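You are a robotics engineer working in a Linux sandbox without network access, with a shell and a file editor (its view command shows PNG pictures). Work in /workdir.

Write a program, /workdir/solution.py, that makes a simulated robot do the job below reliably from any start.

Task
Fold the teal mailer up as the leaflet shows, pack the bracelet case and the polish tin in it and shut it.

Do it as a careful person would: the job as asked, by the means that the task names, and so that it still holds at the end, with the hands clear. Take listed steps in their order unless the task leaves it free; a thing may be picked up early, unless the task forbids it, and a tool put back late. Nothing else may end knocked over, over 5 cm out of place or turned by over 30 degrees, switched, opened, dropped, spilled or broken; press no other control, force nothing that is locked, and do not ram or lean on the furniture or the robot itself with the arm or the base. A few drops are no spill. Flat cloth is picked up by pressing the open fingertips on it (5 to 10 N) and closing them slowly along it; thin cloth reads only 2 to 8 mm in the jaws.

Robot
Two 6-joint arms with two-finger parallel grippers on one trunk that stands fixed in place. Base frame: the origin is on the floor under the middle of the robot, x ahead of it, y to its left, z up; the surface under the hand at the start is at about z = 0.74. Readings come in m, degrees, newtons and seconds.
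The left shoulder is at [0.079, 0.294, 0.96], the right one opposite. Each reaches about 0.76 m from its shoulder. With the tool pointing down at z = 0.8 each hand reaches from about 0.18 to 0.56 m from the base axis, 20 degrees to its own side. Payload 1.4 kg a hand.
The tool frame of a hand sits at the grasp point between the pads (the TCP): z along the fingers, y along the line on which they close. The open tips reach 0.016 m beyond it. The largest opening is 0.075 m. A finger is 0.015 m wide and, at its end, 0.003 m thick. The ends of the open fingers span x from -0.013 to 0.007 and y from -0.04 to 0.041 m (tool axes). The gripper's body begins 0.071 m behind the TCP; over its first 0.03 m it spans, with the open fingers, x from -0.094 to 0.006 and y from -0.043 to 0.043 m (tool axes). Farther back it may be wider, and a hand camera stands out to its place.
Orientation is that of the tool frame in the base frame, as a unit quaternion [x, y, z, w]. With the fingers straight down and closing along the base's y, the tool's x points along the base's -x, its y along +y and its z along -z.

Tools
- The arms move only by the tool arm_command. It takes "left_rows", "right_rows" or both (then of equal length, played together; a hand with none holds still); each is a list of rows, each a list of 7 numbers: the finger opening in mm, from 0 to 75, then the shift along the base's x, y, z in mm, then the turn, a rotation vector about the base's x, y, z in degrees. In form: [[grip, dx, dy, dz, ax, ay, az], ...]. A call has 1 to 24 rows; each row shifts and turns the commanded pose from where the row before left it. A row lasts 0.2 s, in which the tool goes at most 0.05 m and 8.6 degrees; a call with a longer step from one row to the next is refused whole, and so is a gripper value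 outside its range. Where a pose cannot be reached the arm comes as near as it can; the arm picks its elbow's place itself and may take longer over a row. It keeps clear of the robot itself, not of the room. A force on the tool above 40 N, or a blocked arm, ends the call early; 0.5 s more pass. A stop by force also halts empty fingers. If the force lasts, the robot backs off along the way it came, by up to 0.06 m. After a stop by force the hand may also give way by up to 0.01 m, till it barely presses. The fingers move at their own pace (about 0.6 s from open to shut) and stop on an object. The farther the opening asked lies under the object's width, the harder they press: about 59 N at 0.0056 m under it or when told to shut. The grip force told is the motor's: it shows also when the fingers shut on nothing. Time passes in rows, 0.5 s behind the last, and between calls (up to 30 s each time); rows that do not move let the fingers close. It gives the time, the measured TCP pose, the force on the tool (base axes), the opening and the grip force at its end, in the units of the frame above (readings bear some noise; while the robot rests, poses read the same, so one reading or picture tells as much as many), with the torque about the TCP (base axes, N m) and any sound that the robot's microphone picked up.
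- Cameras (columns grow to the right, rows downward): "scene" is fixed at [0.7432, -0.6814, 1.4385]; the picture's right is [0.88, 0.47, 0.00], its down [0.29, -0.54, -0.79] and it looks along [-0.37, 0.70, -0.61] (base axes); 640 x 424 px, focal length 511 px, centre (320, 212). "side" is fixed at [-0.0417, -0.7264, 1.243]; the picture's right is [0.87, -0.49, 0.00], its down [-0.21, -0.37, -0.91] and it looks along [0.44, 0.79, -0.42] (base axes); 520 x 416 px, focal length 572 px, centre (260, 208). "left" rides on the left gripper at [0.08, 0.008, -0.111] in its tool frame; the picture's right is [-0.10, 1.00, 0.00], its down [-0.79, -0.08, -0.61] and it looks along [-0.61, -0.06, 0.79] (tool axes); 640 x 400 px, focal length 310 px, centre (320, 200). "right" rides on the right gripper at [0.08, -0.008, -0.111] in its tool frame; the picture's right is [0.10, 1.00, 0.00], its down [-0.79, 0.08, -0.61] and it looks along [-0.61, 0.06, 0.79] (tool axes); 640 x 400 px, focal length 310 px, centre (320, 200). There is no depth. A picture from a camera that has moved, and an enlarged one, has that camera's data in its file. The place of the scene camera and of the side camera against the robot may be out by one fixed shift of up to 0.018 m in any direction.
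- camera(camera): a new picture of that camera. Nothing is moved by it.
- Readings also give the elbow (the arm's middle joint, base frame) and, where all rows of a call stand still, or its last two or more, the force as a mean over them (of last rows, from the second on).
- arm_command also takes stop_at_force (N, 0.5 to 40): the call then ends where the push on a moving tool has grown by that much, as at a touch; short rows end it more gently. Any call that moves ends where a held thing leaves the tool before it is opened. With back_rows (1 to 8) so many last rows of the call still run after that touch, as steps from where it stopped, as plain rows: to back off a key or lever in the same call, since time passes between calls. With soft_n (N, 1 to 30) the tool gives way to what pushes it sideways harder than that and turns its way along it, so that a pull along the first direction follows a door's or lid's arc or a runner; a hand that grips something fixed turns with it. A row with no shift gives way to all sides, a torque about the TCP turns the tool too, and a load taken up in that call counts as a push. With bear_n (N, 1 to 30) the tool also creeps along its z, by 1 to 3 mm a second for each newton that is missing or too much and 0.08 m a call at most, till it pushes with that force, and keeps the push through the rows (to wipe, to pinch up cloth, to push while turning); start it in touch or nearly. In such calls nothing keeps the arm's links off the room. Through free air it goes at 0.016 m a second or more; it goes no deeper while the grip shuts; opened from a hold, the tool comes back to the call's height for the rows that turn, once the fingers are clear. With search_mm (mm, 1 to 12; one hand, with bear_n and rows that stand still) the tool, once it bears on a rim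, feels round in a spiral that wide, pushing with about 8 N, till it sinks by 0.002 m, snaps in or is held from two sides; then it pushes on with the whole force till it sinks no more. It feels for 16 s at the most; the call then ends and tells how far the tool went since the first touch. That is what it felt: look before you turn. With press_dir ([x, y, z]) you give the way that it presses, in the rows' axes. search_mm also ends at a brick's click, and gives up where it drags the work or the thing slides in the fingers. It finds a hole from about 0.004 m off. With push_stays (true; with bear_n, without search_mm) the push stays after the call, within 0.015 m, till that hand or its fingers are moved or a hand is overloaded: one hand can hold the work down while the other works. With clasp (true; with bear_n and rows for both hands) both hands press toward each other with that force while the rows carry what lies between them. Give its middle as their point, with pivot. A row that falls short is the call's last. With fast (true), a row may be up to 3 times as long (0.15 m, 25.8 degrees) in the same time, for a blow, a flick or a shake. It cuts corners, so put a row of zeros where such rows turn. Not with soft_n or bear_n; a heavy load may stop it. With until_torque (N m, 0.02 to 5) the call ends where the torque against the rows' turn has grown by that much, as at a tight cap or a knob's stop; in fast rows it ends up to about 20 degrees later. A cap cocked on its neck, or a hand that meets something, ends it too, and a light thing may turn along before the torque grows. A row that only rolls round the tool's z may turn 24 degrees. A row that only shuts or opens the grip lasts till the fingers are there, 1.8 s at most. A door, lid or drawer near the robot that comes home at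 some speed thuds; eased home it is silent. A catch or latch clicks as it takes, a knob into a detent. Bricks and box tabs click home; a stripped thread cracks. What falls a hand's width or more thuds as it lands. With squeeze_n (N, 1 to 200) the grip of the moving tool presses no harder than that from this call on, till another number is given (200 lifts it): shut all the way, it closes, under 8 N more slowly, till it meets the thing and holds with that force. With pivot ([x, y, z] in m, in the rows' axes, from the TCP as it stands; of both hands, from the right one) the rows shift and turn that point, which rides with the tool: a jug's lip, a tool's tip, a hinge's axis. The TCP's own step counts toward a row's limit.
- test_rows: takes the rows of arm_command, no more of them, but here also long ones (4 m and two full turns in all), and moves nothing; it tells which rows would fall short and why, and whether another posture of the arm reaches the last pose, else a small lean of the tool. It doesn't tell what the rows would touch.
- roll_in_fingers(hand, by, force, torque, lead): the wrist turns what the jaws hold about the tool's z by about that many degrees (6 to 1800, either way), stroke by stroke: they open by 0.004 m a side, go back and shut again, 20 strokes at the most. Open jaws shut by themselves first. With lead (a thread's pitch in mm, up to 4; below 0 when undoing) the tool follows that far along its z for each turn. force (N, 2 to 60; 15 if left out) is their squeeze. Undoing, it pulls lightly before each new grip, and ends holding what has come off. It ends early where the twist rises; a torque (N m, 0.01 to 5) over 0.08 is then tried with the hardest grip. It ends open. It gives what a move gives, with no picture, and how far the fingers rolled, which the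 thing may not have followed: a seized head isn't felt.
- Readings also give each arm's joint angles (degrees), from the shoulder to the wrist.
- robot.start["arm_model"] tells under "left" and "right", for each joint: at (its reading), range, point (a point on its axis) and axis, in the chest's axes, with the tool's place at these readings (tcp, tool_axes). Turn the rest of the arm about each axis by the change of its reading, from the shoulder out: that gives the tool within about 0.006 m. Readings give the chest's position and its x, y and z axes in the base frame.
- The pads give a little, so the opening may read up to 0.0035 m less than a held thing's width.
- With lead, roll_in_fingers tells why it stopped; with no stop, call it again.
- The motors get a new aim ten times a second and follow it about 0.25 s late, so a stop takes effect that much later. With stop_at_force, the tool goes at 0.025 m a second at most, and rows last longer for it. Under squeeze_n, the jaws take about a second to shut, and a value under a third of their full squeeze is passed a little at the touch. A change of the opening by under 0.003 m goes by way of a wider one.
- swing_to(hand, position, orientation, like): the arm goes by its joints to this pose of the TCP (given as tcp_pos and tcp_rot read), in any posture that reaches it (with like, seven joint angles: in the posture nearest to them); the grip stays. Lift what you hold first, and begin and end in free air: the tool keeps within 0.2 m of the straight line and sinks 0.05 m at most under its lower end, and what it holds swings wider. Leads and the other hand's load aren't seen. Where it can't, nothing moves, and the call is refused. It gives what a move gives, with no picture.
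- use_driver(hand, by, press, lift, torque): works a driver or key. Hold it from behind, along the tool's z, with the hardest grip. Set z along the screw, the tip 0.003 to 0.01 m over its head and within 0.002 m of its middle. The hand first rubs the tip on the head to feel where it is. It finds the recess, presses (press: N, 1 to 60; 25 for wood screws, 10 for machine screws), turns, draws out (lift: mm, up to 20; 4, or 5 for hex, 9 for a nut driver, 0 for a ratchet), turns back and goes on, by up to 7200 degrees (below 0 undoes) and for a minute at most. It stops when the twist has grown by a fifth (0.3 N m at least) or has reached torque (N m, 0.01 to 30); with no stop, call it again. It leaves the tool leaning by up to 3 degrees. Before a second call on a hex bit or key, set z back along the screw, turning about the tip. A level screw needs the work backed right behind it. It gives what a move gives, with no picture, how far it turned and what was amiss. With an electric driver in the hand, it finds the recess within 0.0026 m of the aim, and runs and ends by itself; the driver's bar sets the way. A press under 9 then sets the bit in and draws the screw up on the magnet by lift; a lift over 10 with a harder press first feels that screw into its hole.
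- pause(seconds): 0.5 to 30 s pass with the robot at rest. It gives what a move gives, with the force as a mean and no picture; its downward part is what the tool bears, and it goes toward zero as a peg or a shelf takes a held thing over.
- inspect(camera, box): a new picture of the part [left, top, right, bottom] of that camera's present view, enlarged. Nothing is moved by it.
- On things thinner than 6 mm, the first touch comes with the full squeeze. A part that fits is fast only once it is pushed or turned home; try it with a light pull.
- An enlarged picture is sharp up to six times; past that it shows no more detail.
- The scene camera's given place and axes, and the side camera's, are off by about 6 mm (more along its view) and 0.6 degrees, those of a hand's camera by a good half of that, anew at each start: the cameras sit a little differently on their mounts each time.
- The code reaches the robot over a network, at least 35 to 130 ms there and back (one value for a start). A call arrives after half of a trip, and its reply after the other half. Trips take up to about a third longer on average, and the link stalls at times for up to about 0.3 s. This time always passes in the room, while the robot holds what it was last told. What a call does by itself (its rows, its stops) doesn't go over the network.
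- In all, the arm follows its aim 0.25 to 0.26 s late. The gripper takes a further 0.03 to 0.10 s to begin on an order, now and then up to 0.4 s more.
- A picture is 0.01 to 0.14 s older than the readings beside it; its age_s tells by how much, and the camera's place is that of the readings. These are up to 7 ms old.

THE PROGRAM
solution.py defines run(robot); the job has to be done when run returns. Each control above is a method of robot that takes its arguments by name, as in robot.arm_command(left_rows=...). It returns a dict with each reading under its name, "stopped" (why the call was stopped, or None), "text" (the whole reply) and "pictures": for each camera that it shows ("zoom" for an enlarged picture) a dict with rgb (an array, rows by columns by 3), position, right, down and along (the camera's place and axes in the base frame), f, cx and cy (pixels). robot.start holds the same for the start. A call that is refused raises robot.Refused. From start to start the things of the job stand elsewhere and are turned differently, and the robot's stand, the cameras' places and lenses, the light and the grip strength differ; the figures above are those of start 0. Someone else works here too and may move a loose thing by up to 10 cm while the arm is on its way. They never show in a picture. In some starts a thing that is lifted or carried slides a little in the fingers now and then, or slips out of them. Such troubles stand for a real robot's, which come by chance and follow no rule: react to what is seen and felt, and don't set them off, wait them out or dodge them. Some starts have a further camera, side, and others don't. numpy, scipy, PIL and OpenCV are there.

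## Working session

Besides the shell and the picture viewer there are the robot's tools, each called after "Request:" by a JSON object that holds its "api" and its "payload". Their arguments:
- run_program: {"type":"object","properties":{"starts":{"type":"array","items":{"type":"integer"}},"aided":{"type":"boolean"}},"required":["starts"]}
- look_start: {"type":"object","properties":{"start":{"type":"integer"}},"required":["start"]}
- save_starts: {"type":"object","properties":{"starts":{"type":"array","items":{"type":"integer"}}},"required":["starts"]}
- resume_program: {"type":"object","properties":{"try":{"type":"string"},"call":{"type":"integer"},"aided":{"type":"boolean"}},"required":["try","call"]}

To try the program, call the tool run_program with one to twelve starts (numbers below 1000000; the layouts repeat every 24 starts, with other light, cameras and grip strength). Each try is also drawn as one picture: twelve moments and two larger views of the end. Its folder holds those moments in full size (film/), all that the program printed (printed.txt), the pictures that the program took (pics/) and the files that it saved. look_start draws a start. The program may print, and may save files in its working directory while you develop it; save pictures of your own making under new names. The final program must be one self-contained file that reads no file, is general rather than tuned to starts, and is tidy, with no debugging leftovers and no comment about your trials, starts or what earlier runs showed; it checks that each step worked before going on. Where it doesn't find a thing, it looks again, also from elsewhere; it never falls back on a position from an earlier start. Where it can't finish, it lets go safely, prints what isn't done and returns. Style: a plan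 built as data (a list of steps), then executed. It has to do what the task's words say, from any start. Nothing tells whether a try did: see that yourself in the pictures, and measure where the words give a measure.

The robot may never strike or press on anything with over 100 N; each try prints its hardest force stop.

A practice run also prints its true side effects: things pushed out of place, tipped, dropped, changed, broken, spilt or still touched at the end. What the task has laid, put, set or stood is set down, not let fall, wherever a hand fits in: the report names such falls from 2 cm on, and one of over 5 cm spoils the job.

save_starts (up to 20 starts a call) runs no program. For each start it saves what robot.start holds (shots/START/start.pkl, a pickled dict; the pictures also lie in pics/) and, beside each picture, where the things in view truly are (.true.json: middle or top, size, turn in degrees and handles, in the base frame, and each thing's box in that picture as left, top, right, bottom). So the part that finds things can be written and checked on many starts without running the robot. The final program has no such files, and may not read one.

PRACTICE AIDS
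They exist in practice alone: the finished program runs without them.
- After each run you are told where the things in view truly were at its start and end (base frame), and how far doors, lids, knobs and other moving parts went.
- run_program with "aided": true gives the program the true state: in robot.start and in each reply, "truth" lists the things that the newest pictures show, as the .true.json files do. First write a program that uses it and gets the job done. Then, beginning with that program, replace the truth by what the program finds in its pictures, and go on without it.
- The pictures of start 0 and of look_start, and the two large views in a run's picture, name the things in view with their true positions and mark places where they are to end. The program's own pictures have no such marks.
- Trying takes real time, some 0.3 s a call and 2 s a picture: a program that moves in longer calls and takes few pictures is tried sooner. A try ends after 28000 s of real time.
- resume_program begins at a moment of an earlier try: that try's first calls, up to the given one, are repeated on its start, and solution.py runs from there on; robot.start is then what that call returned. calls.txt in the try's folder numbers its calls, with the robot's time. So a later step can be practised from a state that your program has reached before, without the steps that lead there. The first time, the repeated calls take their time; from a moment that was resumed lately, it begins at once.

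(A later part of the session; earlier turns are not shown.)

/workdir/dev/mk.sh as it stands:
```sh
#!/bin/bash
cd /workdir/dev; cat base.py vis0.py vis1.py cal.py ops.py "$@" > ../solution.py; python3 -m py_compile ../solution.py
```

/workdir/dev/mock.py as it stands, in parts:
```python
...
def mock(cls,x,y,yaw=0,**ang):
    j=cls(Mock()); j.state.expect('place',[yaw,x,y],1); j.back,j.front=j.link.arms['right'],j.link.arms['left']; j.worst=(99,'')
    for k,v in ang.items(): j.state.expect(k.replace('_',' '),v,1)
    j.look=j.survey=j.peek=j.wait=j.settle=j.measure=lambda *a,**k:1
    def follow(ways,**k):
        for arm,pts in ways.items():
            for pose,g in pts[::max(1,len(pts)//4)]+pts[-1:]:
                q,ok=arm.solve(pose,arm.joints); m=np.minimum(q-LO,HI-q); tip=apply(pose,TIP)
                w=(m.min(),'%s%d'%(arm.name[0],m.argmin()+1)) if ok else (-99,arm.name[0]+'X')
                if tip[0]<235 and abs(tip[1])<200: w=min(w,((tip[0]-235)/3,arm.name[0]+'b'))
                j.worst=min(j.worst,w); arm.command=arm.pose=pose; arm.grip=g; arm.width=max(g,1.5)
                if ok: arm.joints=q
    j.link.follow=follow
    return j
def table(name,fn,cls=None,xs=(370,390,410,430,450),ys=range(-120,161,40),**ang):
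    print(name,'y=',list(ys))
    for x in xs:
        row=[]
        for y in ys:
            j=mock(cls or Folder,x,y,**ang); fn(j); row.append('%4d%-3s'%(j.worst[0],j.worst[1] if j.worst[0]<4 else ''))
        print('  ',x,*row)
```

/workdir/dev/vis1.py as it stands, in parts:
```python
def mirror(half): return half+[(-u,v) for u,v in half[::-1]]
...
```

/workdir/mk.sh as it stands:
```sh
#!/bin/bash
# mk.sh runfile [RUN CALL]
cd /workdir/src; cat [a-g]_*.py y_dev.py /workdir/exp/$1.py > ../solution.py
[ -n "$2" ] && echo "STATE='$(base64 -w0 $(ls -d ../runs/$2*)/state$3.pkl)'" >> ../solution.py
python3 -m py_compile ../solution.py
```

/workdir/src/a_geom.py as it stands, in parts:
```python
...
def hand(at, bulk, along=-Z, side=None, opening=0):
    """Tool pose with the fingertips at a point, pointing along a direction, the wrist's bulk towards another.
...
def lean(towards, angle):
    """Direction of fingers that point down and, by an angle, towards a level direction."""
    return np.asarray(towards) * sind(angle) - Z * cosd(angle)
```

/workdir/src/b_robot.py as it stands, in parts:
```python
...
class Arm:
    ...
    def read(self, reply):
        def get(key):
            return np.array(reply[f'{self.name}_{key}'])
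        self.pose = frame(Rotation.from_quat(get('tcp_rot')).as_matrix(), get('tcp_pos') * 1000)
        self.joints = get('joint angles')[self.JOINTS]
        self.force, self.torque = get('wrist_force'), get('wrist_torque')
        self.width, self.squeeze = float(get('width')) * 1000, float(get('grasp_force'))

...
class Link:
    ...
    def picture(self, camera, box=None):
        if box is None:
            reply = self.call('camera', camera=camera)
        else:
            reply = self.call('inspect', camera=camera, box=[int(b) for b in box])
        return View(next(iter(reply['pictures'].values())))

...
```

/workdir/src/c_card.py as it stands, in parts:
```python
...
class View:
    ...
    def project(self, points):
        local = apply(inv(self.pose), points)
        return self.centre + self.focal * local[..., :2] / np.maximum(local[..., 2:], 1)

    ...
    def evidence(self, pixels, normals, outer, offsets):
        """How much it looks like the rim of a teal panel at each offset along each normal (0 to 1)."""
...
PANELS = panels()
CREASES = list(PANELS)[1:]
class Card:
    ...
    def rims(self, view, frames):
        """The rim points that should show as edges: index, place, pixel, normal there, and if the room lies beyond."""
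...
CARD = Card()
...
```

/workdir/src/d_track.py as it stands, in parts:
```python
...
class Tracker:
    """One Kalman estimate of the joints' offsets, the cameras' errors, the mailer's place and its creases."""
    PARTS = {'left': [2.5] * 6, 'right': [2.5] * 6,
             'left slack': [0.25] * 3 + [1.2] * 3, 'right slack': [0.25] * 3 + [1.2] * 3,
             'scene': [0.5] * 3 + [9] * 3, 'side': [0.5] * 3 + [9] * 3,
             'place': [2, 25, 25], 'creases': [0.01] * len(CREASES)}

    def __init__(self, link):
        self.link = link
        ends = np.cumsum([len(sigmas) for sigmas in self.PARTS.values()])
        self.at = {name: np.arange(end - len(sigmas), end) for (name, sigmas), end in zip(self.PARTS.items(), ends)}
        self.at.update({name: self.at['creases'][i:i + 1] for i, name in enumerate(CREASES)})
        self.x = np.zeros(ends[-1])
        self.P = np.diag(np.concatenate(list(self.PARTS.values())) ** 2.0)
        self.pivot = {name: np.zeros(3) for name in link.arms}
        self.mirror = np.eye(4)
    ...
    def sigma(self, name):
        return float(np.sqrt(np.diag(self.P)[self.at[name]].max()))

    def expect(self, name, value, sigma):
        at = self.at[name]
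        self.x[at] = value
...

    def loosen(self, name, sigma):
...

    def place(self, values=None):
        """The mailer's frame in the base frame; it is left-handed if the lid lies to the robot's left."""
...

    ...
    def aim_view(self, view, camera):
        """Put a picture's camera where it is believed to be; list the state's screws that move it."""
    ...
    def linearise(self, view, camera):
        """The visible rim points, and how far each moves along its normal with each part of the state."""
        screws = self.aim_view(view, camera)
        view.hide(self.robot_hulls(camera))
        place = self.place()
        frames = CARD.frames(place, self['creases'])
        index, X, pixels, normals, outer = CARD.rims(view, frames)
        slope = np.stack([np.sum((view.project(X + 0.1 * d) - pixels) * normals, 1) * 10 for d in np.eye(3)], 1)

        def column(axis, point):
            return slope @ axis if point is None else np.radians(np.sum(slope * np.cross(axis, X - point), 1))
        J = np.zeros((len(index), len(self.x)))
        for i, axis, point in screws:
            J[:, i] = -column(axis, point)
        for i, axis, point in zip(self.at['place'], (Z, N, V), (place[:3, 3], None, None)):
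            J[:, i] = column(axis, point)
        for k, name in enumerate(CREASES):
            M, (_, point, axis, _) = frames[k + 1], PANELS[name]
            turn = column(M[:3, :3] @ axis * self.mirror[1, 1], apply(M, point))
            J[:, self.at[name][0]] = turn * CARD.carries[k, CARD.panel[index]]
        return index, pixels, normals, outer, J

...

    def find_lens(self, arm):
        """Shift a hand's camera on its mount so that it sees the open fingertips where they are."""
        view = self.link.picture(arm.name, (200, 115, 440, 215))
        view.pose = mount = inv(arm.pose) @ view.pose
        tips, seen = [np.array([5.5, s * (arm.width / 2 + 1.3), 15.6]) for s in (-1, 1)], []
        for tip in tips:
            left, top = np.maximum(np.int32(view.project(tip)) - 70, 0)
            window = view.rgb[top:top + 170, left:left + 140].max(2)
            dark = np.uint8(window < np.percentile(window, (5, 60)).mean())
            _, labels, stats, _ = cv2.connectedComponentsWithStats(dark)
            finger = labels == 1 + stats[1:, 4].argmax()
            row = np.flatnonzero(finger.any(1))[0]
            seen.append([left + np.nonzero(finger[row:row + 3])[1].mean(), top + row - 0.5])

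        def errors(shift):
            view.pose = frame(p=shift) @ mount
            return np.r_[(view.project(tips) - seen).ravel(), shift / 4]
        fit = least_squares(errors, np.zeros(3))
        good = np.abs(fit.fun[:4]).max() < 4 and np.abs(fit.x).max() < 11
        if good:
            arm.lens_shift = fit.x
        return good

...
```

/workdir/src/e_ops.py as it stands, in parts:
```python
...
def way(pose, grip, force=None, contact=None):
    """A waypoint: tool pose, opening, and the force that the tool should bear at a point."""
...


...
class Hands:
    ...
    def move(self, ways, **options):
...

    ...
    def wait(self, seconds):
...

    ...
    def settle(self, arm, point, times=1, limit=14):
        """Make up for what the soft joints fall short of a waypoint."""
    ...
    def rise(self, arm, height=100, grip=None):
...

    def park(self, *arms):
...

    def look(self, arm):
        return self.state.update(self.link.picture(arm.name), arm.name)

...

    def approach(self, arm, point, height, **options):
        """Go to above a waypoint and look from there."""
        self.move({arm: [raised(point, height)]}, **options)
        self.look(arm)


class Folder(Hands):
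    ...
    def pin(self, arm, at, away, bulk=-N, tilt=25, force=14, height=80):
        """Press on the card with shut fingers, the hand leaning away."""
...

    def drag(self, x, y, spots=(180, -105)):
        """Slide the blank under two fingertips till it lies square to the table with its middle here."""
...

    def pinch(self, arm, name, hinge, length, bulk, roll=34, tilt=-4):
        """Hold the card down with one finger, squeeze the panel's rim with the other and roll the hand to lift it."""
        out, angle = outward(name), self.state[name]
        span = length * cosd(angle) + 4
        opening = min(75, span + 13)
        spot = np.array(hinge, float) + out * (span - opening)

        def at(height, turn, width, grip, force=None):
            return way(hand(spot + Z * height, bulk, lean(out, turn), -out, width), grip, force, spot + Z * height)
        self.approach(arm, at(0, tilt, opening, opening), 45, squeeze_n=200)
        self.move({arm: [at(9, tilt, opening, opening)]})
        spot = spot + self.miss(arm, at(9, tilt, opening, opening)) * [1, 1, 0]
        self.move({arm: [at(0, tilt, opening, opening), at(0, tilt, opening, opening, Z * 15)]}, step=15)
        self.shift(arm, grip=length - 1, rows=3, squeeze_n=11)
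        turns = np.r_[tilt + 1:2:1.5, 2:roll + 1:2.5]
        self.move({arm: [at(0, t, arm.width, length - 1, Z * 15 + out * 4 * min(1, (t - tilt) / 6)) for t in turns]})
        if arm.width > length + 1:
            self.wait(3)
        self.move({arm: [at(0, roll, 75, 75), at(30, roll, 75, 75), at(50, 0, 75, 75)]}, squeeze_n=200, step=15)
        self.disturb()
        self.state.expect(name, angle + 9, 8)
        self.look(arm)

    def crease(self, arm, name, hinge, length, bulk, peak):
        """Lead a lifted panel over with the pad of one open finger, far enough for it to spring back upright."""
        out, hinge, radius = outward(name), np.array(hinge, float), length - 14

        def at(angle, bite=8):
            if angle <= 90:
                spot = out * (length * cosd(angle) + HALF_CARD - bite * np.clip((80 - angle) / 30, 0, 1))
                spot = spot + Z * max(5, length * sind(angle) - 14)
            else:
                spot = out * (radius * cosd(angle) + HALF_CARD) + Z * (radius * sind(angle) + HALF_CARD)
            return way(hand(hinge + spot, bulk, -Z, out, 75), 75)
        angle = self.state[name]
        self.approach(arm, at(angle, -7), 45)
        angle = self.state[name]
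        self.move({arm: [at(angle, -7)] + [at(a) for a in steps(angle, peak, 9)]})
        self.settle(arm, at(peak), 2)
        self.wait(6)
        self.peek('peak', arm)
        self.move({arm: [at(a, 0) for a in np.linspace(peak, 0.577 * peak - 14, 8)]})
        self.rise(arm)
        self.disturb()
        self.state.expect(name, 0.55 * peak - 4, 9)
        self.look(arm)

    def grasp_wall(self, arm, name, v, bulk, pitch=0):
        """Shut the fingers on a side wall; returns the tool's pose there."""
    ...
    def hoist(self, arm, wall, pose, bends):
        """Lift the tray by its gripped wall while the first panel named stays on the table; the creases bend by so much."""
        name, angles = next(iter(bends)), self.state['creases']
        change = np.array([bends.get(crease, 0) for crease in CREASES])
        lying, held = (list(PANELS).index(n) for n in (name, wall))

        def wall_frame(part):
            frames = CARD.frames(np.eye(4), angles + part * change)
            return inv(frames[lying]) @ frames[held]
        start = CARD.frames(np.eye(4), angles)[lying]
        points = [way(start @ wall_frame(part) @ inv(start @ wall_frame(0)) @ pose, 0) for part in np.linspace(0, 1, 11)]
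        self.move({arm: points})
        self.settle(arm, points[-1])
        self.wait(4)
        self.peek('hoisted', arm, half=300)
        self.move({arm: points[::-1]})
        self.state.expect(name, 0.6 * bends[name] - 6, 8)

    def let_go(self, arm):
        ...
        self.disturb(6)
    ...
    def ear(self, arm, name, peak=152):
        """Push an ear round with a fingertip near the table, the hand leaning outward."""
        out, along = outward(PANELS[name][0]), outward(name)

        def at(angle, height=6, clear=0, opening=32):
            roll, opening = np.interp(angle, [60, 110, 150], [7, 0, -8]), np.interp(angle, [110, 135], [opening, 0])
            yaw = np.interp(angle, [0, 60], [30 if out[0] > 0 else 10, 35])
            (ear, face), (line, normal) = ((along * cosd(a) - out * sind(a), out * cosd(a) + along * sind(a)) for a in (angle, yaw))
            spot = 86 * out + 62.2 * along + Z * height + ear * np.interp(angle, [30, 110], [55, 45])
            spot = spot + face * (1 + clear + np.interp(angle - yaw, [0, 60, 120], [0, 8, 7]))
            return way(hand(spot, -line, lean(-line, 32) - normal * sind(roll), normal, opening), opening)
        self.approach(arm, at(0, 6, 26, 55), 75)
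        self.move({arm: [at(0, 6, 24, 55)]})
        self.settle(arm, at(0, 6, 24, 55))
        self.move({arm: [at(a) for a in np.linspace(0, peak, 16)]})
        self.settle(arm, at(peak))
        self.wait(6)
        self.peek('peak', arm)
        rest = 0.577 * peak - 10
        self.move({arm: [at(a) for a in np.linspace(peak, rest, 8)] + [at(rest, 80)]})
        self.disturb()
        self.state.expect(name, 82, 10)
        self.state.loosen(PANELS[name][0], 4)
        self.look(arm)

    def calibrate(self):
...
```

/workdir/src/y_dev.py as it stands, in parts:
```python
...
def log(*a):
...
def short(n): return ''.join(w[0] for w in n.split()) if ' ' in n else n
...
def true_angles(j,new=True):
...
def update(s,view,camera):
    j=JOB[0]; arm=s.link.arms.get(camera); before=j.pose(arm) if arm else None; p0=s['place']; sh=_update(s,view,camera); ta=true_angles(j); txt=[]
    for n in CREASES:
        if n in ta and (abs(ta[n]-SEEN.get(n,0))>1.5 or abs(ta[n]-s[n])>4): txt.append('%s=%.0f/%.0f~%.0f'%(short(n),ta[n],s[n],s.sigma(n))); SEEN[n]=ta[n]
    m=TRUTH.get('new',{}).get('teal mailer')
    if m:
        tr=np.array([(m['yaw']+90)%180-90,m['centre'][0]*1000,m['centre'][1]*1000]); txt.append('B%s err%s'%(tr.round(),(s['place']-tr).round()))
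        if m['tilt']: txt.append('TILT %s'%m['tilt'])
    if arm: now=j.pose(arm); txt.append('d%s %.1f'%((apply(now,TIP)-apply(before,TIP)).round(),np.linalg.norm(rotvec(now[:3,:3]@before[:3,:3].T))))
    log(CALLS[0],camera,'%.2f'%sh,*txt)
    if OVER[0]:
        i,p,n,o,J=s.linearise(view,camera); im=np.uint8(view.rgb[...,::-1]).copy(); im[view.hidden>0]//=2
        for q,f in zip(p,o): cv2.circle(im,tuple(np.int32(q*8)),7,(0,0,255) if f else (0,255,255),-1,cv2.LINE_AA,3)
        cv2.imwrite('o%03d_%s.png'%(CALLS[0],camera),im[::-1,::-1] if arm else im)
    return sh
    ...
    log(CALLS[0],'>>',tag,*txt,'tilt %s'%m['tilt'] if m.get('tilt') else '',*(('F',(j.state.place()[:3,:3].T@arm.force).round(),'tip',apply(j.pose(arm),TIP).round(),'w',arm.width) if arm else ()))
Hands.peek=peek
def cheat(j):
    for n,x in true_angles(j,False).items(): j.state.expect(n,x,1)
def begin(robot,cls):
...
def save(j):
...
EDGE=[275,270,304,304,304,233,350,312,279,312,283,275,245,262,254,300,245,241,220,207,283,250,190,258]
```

```bash
cd /workdir; python3 - <<'P'
s=open('src/d_track.py').read()
s=s.replace('''        index, X, pixels, normals, outer = CARD.rims(view, frames)
''','''        rims = CARD.rims(view, frames)
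        doubtful = CARD.carries[[self.sigma(name) > self.DOUBT for name in CREASES]].any(0)
        index, X, pixels, normals, outer = (values[~doubtful[CARD.panel[rims[0]]]] for values in rims)
''').replace("""'creases': [0.01] * len(CREASES)}
""","""'creases': [0.01] * len(CREASES)}
    DOUBT = 15
""").replace('''    def find_lens(''','''    def scan(self, view, camera, name, angles):
        """How well a fitted picture agrees with each of these angles of a crease."""
        self.aim_view(view, camera)
        scores, creases = [], self['creases'].copy()
        for angle in angles:
            creases[CREASES.index(name)] = angle
            _, _, pixels, normals, outer = CARD.rims(view, CARD.frames(self.place(), creases))
            offsets = np.arange(-5, 5.1)
            found = view.evidence(pixels, normals, outer, offsets) * np.exp(-offsets ** 2 / 60)
            scores.append(np.sum(found.max(1) - 0.4))
        return np.array(scores)

    def find_lens(''')
open('src/d_track.py','w').write(s)
s=open('src/e_ops.py').read()
a=s.index("    def look("); b=s.index("    def approach(")
s=s[:a]+'''    def picture(self, camera):
        """A picture of the mailer; a fixed camera's is enlarged."""
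        if camera in self.link.arms:
            return self.link.picture(camera)
        view = self.fixed[camera]
        frames = CARD.frames(self.state.place(), self.state['creases'])[CARD.panel]
        pixels = view.project(np.einsum('nij,nj->ni', frames[:, :3, :3], CARD.points) + frames[:, :3, 3])
        low, high = np.maximum(pixels.min(0) - 25, 0), np.minimum(pixels.max(0) + 25, view.size)
        return self.link.picture(camera, [*low, *high] if (high - low).min() > 40 else None)

    def look(self, arm):
        return self.state.update(self.picture(arm.name), arm.name)

    def survey(self):
        return any(self.state.update(self.picture(camera), camera) for camera in self.fixed)

    def measure(self, arm, name, guess, most=130):
        """Find the angle of a crease that has just been worked on, with as many pictures as it takes."""
        self.state.expect(name, guess, 99)
        angles, scores = np.arange(0, most, 2.5), 0
        for camera in (arm.name, *self.fixed, self.other(arm).name):
            view = self.picture(camera)
            if self.state.update(view, camera):
                scores = scores + self.state.scan(view, camera, name, angles)
                best = angles[scores.argmax()]
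                self.peek_scan(name, best, scores.max() - scores[abs(angles - best) > 8].max())
                if scores.max() - scores[abs(angles - best) > 8].max() > 6:
                    break
        self.state.expect(name, angles[np.argmax(scores)] if np.any(scores) else guess, 3)
        return self.state[name]

    def other(self, arm):
        return self.front if arm is self.back else self.back

    def disturb(self, shift=4):
        self.state.loosen('place', [shift / 3, shift, shift])

'''+s[b:]
s=s.replace('''at(30, roll, 75, 75), at(50, 0, 75, 75)]}, squeeze_n=200, step=15)
        self.disturb()
        self.state.expect(name, angle + 9, 8)
        self.look(arm)''','''at(45, roll, 75, 75)]}, squeeze_n=200, step=15)
        self.disturb()
        self.measure(arm, name, angle + 9, 60)''')
s=s.replace('''        self.state.expect(name, 0.55 * peak - 4, 9)
        self.look(arm)''','''        self.measure(arm, name, 0.55 * peak - 4)''')
s=s.replace('''        self.state.expect(name, 82, 10)
        self.state.loosen(PANELS[name][0], 4)
        self.look(arm)''','''        self.state.loosen(PANELS[name][0], 5)
        self.measure(arm, name, 82)''')
s=s.replace("        self.state.expect(name, 0.6 * bends[name] - 6, 8)\n","        self.disturb(5)\n        self.state.loosen(wall, 3)\n        self.state.expect(name, 0.6 * bends[name] - 6, 99)\n")
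s=s.replace("return way(hand(hinge + spot, bulk, -Z, out, 75), 75)","return way(hand(hinge + spot, bulk, lean(bulk, pitch), out, 75), 75)").replace("length, bulk, peak):","length, bulk, peak, pitch=0):")
s=s.replace("roll=34, tilt=-4","roll=26, tilt=-9")
open('src/e_ops.py','w').write(s)
s=open('src/y_dev.py').read()
s=s.replace("Hands.peek=peek\n","Hands.peek=peek\nHands.peek_scan=lambda j,n,b,m:log('   scan',short(n),b,'true',true_angles(j,False).get(n),'margin',m)\n")
s=s.replace("abs(ta[n]-s[n])>4):","abs(ta[n]-s[n])>4) and s.sigma(n)<15:")
s+='''
def edge_of(robot):
    t=robot.start['truth']; t=t['things'] if isinstance(t,dict) else t
    c=np.array([x for x in t if x['name']=='teal mailer'][0]['centre'][:2])*1000
    L=[(433,14),(475,-143),(498,6),(488,-144),(482,81),(370,46),(503,14),(482,-27),(421,46),(504,-74),(444,77),(440,57),(465,-106),(457,171),(472,66),(464,-172),(415,28),(461,-88),(340,120),(336,-18),(469,75),(383,-30),(390,-61),(421,-35)]
    return EDGE[int(np.linalg.norm(L-c,axis=1).argmin())]
'''
open('src/y_dev.py','w').write(s)
P
sed -i 's/j.look=j.survey/j.peek_scan=j.look=j.survey/' dev/mock.py
cat > dev/m1.py <<'P'
exec(open('/workdir/dev/mock.py').read())
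k=dict(ys=range(-40,161,40))
table('crease far',lambda j:j.crease(j.front,'far side',(-86,-42,0),57,V,162,20),far_side=15,**k)
table('crease near',lambda j:j.crease(j.front,'near side',(86,-42,0),57,V,162,10),near_side=15,**k)
table('crease fw',lambda j:j.crease(j.back,'far wing',(-82.3,200,0),52,-V,170,10),far_wing=15,**k)
table('crease nw',lambda j:j.crease(j.back,'near wing',(82.3,200,0),52,-V,170,0),near_wing=15,**k)
table('crease flap',lambda j:j.crease(j.back,'flap',(0,243.5,0),49,-N,170,0),flap=15,**k)
table('pin lid',lambda j:j.pin(j.front,(0,130),-V),**k)
table('ears',lambda j:[j.ear(a,f'{s} {w} ear') for a,w in((j.front,'front'),(j.back,'back')) for s in('near','far')],**k)
P
python3 dev/m1.py
```

```text
crease far y= [-40, 0, 40, 80, 120, 160]
   370   21      31      31      26      22      20   
   390   10      22      30      31      27      25   
   410   -8l3    10      20      27      28      27   
   430  -99lX    -9l3     7      16      22      23   
   450  -99lX   -99lX   -22l3     0l3     8      12   
crease near y= [-40, 0, 40, 80, 120, 160]
   370   29      20      12       5       0l3    -5l3 
   390   32      24      16       9       3l3    -1l3 
   410   30      27      19      13       7       3l3 
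   430   28      31      24      17      11       7   
   450   25      29      28      21      16      12   
crease fw y= [-40, 0, 40, 80, 120, 160]
   370   20      22      26      29      28      23   
   390   25      28      28      27      24      12   
   410   26      26      25      23      13      -3r3 
   430   23      22      20      11      -2r3   -99rX 
   450   17      13       6      -7r3   -99rX   -99rX 
crease nw y= [-40, 0, 40, 80, 120, 160]
   370   -3r3     1r3     7      15      23      26   
   390    0r3     5      11      18      26      24   
   410    5      10      15      22      26      22   
   430   10      14      20      27      24      20   
   450   15      19      24      25      22      17   
crease flap y= [-40, 0, 40, 80, 120, 160]
   370   28      29      29      27      25      21   
   390   29      28      26      25      22      19   
   410   26      25      24      22      19      15   
   430   24      23      21      19      16      11   
   450   21      20      18      15      11       4   
pin lid y= [-40, 0, 40, 80, 120, 160]
   370   11      28      40      46      42      36   
   390   -1l3    20      33      42      44      42   
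   410  -99lX     9      25      36      41      41   
   430  -99lX    -7l3    15      27      36      38   
   450  -99lX   -99lX     1l3    17      28      34   
ears y= [-40, 0, 40, 80, 120, 160]
   370    0r3     2r3     0l3    -1l6   -11l6   -20l6 
   390    4       6       4      -2l6   -11l6   -20l6 
   410    4      11       4      -3l6   -11l6   -19l6 
   430    3r6    10       3l6    -4l6   -11l6   -99rX 
   450    2r6     8       2l6    -4l6   -99rX   -99rX 
```

```bash
cd /workdir; python3 - <<'P'
s=open('src/e_ops.py').read()
s=s.replace("length, bulk, peak, pitch=0):","length, bulk, peak, pitch=0, press=0):")
s=s.replace('''        self.settle(arm, at(peak), 2)
        self.wait(6)''','''        self.settle(arm, at(peak), 2)
        if press:
            self.move({arm: [way(*at(peak)[:2], Z * press)]}, step=10)
        self.wait(6)''')
open('src/e_ops.py','w').write(s)
P
cat > exp/lib.py <<'P'
def sides(j):
    a,h=j.front,j.back; over=j.xc-143<j.edge-5
    j.park(h)
    for _ in range(6):
        if j.state['near side']>11: break
        j.pinch(a,'near side',(86,-42,0),57,V,*((26,-9) if over else (30,-2)))
    j.pin(h,(-10,95),V); j.crease(a,'near side',(86,-42,0),57,V,162,10); j.rise(h); save(j)
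    j.pin(h,(-100,55),V,-V,height=100)
    p=j.grasp_wall(a,'near side',-35,V,28); j.hoist(a,'near side',p,{'far side':40,'near side':-13}); j.rise(h,60)
    j.pin(h,(-96,195),V,-V,height=60); j.hoist(a,'near side',p,{'far wing':40,'near side':-13}); j.rise(h,60)
    j.pin(h,(0,257),V,tilt=10,height=60); j.hoist(a,'near side',p,{'flap':40,'lid':-9,'back wall':-9}); j.rise(h,60)
    j.let_go(a)
    for n,arm in(('far side',a),('far wing',h),('flap',h)): j.measure(arm,n,15,50)
    save(j)
    j.pin(h,(30,95),V); j.crease(a,'far side',(-86,-42,0),57,V,162,20)
    if j.state['near side']<80: j.crease(a,'near side',(86,-42,0),57,V,162,10)
    j.rise(h); save(j)
def ears(j):
    for which,a,h,s in(('front',j.front,j.back,1),('back',j.back,j.front,-1)):
        j.park(a); j.pin(h,(10,s*90),s*V)
        for side in('near','far'): j.ear(a,f'{side} {which} ear')
        j.rise(h,110); j.survey(); save(j)
def first(robot):
    j=begin(robot,Folder); j.edge=e=edge_of(robot); j.xc=np.clip(395,e+82,e+132) if e>=243 else 385
    j.calibrate(); j.drag(j.xc,35*j.state.mirror[1,1]); save(j); return j
P
sed -i 's#y_dev.py /workdir#y_dev.py /workdir/exp/lib.py /workdir#' mk.sh
cat > exp/a.py <<'P'
def run(robot):
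    j=first(robot); sides(j); ears(j)
P
./mk.sh a
```

```text
(no output)
```

Request:
{"api": "run_program", "payload": {"starts": [8,22,9], "aided": true}}

```text
start 8: the program ran to its end; ended at 272 s after 160 calls; force stops 0; side effects: none; picture: runs/042_start8/film.png
truly, at the start (base frame, m): teal mailer middle [0.421, 0.046, 0.741], turned 167.0 degrees; bracelet case middle [0.548, 0.357, 0.748], turned -2.0 degrees; teal mailer inside top [0.421, 0.045, 0.742], turned 167.0 degrees; polish tin middle [0.363, -0.313, 0.748], turned 94.0 degrees; teal mailer right front ear middle [0.331, 0.161, 0.741], turned to -0.0 degrees (shut 90.0, open 0.0); teal mailer right lid wing middle [0.277, -0.111, 0.741], turned to 0.0 degrees (shut 90.0, open 0.0); teal mailer right back ear middle [0.289, -0.017, 0.741], turned to 0.0 degrees (shut 90.0, open 0.0); teal mailer right side middle [0.309, 0.072, 0.741], turned to -0.0 degrees (shut 90.0, open 0.0); teal mailer lid middle [0.379, -0.132, 0.741], turned to -0.0 degrees (shut 90.0, open 0.0); teal mailer back wall middle [0.399, -0.045, 0.741], turned to -0.0 degrees (shut 90.0, open 0.0); teal mailer front wall middle [0.442, 0.137, 0.741], turned to -0.0 degrees (shut 90.0, open 0.0); teal mailer wall top middle [0.449, 0.167, 0.741], turned to -0.0 degrees (shut 90.0, open 0.0); teal mailer inner wall middle [0.456, 0.196, 0.741], turned to -0.0 degrees (shut 90.0, open 0.0); teal mailer lid flap middle [0.359, -0.215, 0.741], turned to -0.0 degrees (shut 90.0, open 0.0); teal mailer left lid wing middle [0.479, -0.159, 0.741], turned to 0.0 degrees (shut 90.0, open 0.0); teal mailer left back ear middle [0.511, -0.069, 0.741], turned to 0.0 degrees (shut 90.0, open 0.0)
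truly, at the end (base frame, m): teal mailer middle [0.425, 0.058, 0.741], turned 171.0 degrees; bracelet case middle [0.548, 0.357, 0.748], turned -2.0 degrees; teal mailer inside top [0.425, 0.057, 0.742], turned 171.0 degrees; polish tin middle [0.363, -0.313, 0.748], turned 94.0 degrees; teal mailer left back ear middle [0.486, -0.041, 0.771], turned to 26.7 degrees (shut 90.0, open 0.0); teal mailer back wall middle [0.41, -0.034, 0.741], turned to -0.0 degrees (shut 90.0, open 0.0); teal mailer right front ear middle [0.378, 0.129, 0.771], turned to 89.4 degrees (shut 90.0, open 0.0); teal mailer right back ear middle [0.34, -0.017, 0.77], turned to 30.9 degrees (shut 90.0, open 0.0); teal mailer lid middle [0.396, -0.122, 0.741], turned to -0.0 degrees (shut 90.0, open 0.0); teal mailer left front ear middle [0.495, 0.114, 0.772], turned to 82.2 degrees (shut 90.0, open 0.0); teal mailer front wall middle [0.44, 0.15, 0.741], turned to 0.1 degrees (shut 90.0, open 0.0); teal mailer wall top middle [0.445, 0.181, 0.741], turned to 1.3 degrees (shut 90.0, open 0.0); teal mailer inner wall middle [0.45, 0.211, 0.742], turned to 0.1 degrees (shut 90.0, open 0.0); teal mailer left lid wing middle [0.498, -0.142, 0.744], turned to 8.4 degrees (shut 90.0, open 0.0); teal mailer left side middle [0.513, 0.044, 0.769], turned to 83.2 degrees (shut 90.0, open 0.0); teal mailer right side middle [0.339, 0.072, 0.77], turned to 86.6 degrees (shut 90.0, open 0.0)
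truly, parts that move: teal mailer right front ear turns from 90 (shut) to 0 (open) degrees: -0 at the start, -9.9 to 151.2 on the way, 89.4 at the end; teal mailer right lid wing turns from 90 (shut) to 0 (open) degrees: 0 at the start, 0 to 0.2 on the way, 0.2 at the end; teal mailer right back ear turns from 90 (shut) to 0 (open) degrees: 0 at the start, -10.2 to 47 on the way, 30.9 at the end; teal mailer right side turns from 90 (shut) to 0 (open) degrees: -0 at the start, -0 to 145.7 on the way, 86.6 at the end; teal mailer lid turns from 90 (shut) to 0 (open) degrees: -0 at the start, -3.3 to 8.1 on the way, -0 at the end; teal mailer back wall turns from 90 (shut) to 0 (open) degrees: -0 at the start, -12.7 to 4.3 on the way, -0 at the end; teal mailer front wall turns from 90 (shut) to 0 (open) degrees: -0 at the start, -0.1 to 4.1 on the way, 0.1 at the end; teal mailer wall top turns from 90 (shut) to 0 (open) degrees: -0 at the start, -0 to 1.6 on the way, 1.3 at the end

start 22: the program ran to its end; ended at 297 s after 173 calls; force stops 0; side effects: none; picture: runs/042_start22/film.png
truly, at the start (base frame, m): teal mailer middle [0.39, -0.061, 0.741], turned -179.0 degrees; bracelet case middle [0.285, 0.264, 0.748], turned -115.0 degrees; teal mailer inside top [0.39, -0.062, 0.742], turned -179.0 degrees; polish tin middle [0.242, -0.418, 0.748], turned 7.0 degrees; teal mailer right lid wing middle [0.288, -0.248, 0.741], turned to 0.0 degrees (shut 90.0, open 0.0); teal mailer right front ear middle [0.275, 0.03, 0.741], turned to -0.0 degrees (shut 90.0, open 0.0); teal mailer lid middle [0.392, -0.243, 0.741], turned to -0.0 degrees (shut 90.0, open 0.0); teal mailer wall top middle [0.389, 0.063, 0.741], turned to -0.0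 degrees (shut 90.0, open 0.0); teal mailer inner wall middle [0.388, 0.094, 0.741], turned to -0.0 degrees (shut 90.0, open 0.0); teal mailer front wall middle [0.389, 0.033, 0.741], turned to -0.0 degrees (shut 90.0, open 0.0); teal mailer back wall middle [0.391, -0.154, 0.741], turned to -0.0 degrees (shut 90.0, open 0.0); teal mailer right back ear middle [0.276, -0.153, 0.741], turned to 0.0 degrees (shut 90.0, open 0.0); teal mailer lid flap middle [0.392, -0.329, 0.741], turned to -0.0 degrees (shut 90.0, open 0.0); teal mailer right side middle [0.275, -0.062, 0.741], turned to -0.0 degrees (shut 90.0, open 0.0); teal mailer left lid wing middle [0.495, -0.246, 0.741], turned to 0.0 degrees (shut 90.0, open 0.0); teal mailer left back ear middle [0.505, -0.151, 0.741], turned to 0.0 degrees (shut 90.0, open 0.0)
truly, at the end (base frame, m): teal mailer middle [0.399, 0.043, 0.741], turned -175.0 degrees; bracelet case middle [0.285, 0.264, 0.748], turned -115.0 degrees; teal mailer inside top [0.399, 0.041, 0.742], turned -175.0 degrees; polish tin middle [0.242, -0.418, 0.748], turned 7.0 degrees; teal mailer left back ear middle [0.472, -0.032, 0.772], turned to 52.5 degrees (shut 90.0, open 0.0); teal mailer back wall middle [0.407, -0.05, 0.741], turned to -0.3 degrees (shut 90.0, open 0.0); teal mailer right back ear middle [0.341, -0.035, 0.774], turned to 70.3 degrees (shut 90.0, open 0.0); teal mailer right front ear middle [0.331, 0.1, 0.774], turned to 87.9 degrees (shut 90.0, open 0.0); teal mailer left front ear middle [0.454, 0.11, 0.773], turned to 89.1 degrees (shut 90.0, open 0.0); teal mailer front wall middle [0.391, 0.136, 0.741], turned to 0.5 degrees (shut 90.0, open 0.0); teal mailer wall top middle [0.389, 0.166, 0.741], turned to 1.2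 degrees (shut 90.0, open 0.0); teal mailer lid middle [0.414, -0.139, 0.741], turned to 0.2 degrees (shut 90.0, open 0.0); teal mailer inner wall middle [0.386, 0.197, 0.742], turned to 0.0 degrees (shut 90.0, open 0.0); teal mailer left side middle [0.488, 0.05, 0.769], turned to 83.0 degrees (shut 90.0, open 0.0); teal mailer right side middle [0.308, 0.035, 0.769], turned to 78.6 degrees (shut 90.0, open 0.0); teal mailer left lid wing middle [0.517, -0.134, 0.746], turned to 13.6 degrees (shut 90.0, open 0.0)
truly, parts that move: teal mailer right lid wing turns from 90 (shut) to 0 (open) degrees: 0 at the start, 0 to 0.4 on the way, 0.4 at the end; teal mailer right front ear turns from 90 (shut) to 0 (open) degrees: -0 at the start, -16.8 to 149.4 on the way, 87.9 at the end; teal mailer lid turns from 90 (shut) to 0 (open) degrees: -0 at the start, -3.4 to 10.8 on the way, 0.2 at the end; teal mailer wall top turns from 90 (shut) to 0 (open) degrees: -0 at the start, -0 to 1.4 on the way, 1.2 at the end; teal mailer inner wall turns from 90 (shut) to 0 (open) degrees: -0 at the start, -0 to -0 on the way, 0 at the end; teal mailer front wall turns from 90 (shut) to 0 (open) degrees: -0 at the start, -0.2 to 6.5 on the way, 0.5 at the end; teal mailer back wall turns from 90 (shut) to 0 (open) degrees: -0 at the start, -12.3 to 5.6 on the way, -0.3 at the end; teal mailer right back ear turns from 90 (shut) to 0 (open) degrees: 0 at the start, -17.1 to 147.9 on the way, 70.3 at the end

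start 9: the program ran to its end; ended at 278 s after 192 calls; force stops 0; side effects: none; picture: runs/042_start9/film.png
truly, at the start (base frame, m): teal mailer middle [0.504, -0.074, 0.741], turned 18.0 degrees; bracelet case middle [0.656, 0.294, 0.748], turned 42.0 degrees; teal mailer inside top [0.504, -0.072, 0.742], turned 18.0 degrees; polish tin middle [0.496, -0.424, 0.748], turned -58.0 degrees; teal mailer lid flap middle [0.42, 0.181, 0.741], turned to -0.0 degrees (shut 90.0, open 0.0); copper face plate middle [0.5, -0.65, 0.747], turned -90.0 degrees; straight brass ray middle [0.392, -0.797, 0.745], turned 86.0 degrees; teal mailer left front ear middle [0.424, -0.196, 0.741], turned to -0.0 degrees (shut 90.0, open 0.0)
truly, at the end (base frame, m): teal mailer middle [0.513, -0.071, 0.741], turned 20.0 degrees; bracelet case middle [0.656, 0.294, 0.748], turned 42.0 degrees; teal mailer inside top [0.513, -0.07, 0.742], turned 20.0 degrees; polish tin middle [0.496, -0.424, 0.748], turned -58.0 degrees; teal mailer left lid wing middle [0.351, 0.068, 0.741], turned to 0.1 degrees (shut 90.0, open 0.0); teal mailer lid middle [0.45, 0.101, 0.741], turned to 0.0 degrees (shut 90.0, open 0.0); teal mailer back wall middle [0.481, 0.017, 0.741], turned to -0.0 degrees (shut 90.0, open 0.0); teal mailer left back ear middle [0.374, -0.024, 0.741], turned to 0.2 degrees (shut 90.0, open 0.0); teal mailer left side middle [0.406, -0.11, 0.741], turned to -0.0 degrees (shut 90.0, open 0.0); teal mailer left front ear middle [0.437, -0.196, 0.741], turned to 0.3 degrees (shut 90.0, open 0.0); teal mailer lid flap middle [0.42, 0.181, 0.741], turned to 0.3 degrees (shut 90.0, open 0.0); teal mailer right lid wing middle [0.546, 0.14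, 0.741], turned to 0.2 degrees (shut 90.0, open 0.0); teal mailer right back ear middle [0.589, 0.055, 0.741], turned to 0.1 degrees (shut 90.0, open 0.0); teal mailer front wall middle [0.545, -0.158, 0.741], turned to -0.0 degrees (shut 90.0, open 0.0); teal mailer wall top middle [0.556, -0.187, 0.741], turned to -0.0 degrees (shut 90.0, open 0.0); teal mailer inner wall middle [0.566, -0.216, 0.741], turned to -0.0 degrees (shut 90.0, open 0.0)
truly, parts that move: teal mailer lid flap turns from 90 (shut) to 0 (open) degrees: -0 at the start, -0 to 0.3 on the way, 0.3 at the end; teal mailer left front ear turns from 90 (shut) to 0 (open) degrees: -0 at the start, -0 to 0.3 on the way, 0.3 at the end; teal mailer left lid wing turns from 90 (shut) to 0 (open) degrees: 0 at the start, 0 to 0.6 on the way, 0.1 at the end; teal mailer lid turns from 90 (shut) to 0 (open) degrees: -0 at the start, -0.1 to 0.5 on the way, 0 at the end; teal mailer wall top turns from 90 (shut) to 0 (open) degrees: -0 at the start, -0 to -0 on the way, -0 at the end; teal mailer inner wall turns from 90 (shut) to 0 (open) degrees: -0 at the start, -0 to -0 on the way, -0 at the end; teal mailer front wall turns from 90 (shut) to 0 (open) degrees: -0 at the start, -0 to 0.2 on the way, -0 at the end; teal mailer left back ear turns from 90 (shut) to 0 (open) degrees: 0 at the start, 0 to 0.3 on the way, 0.2 at the end
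width 0.0
```

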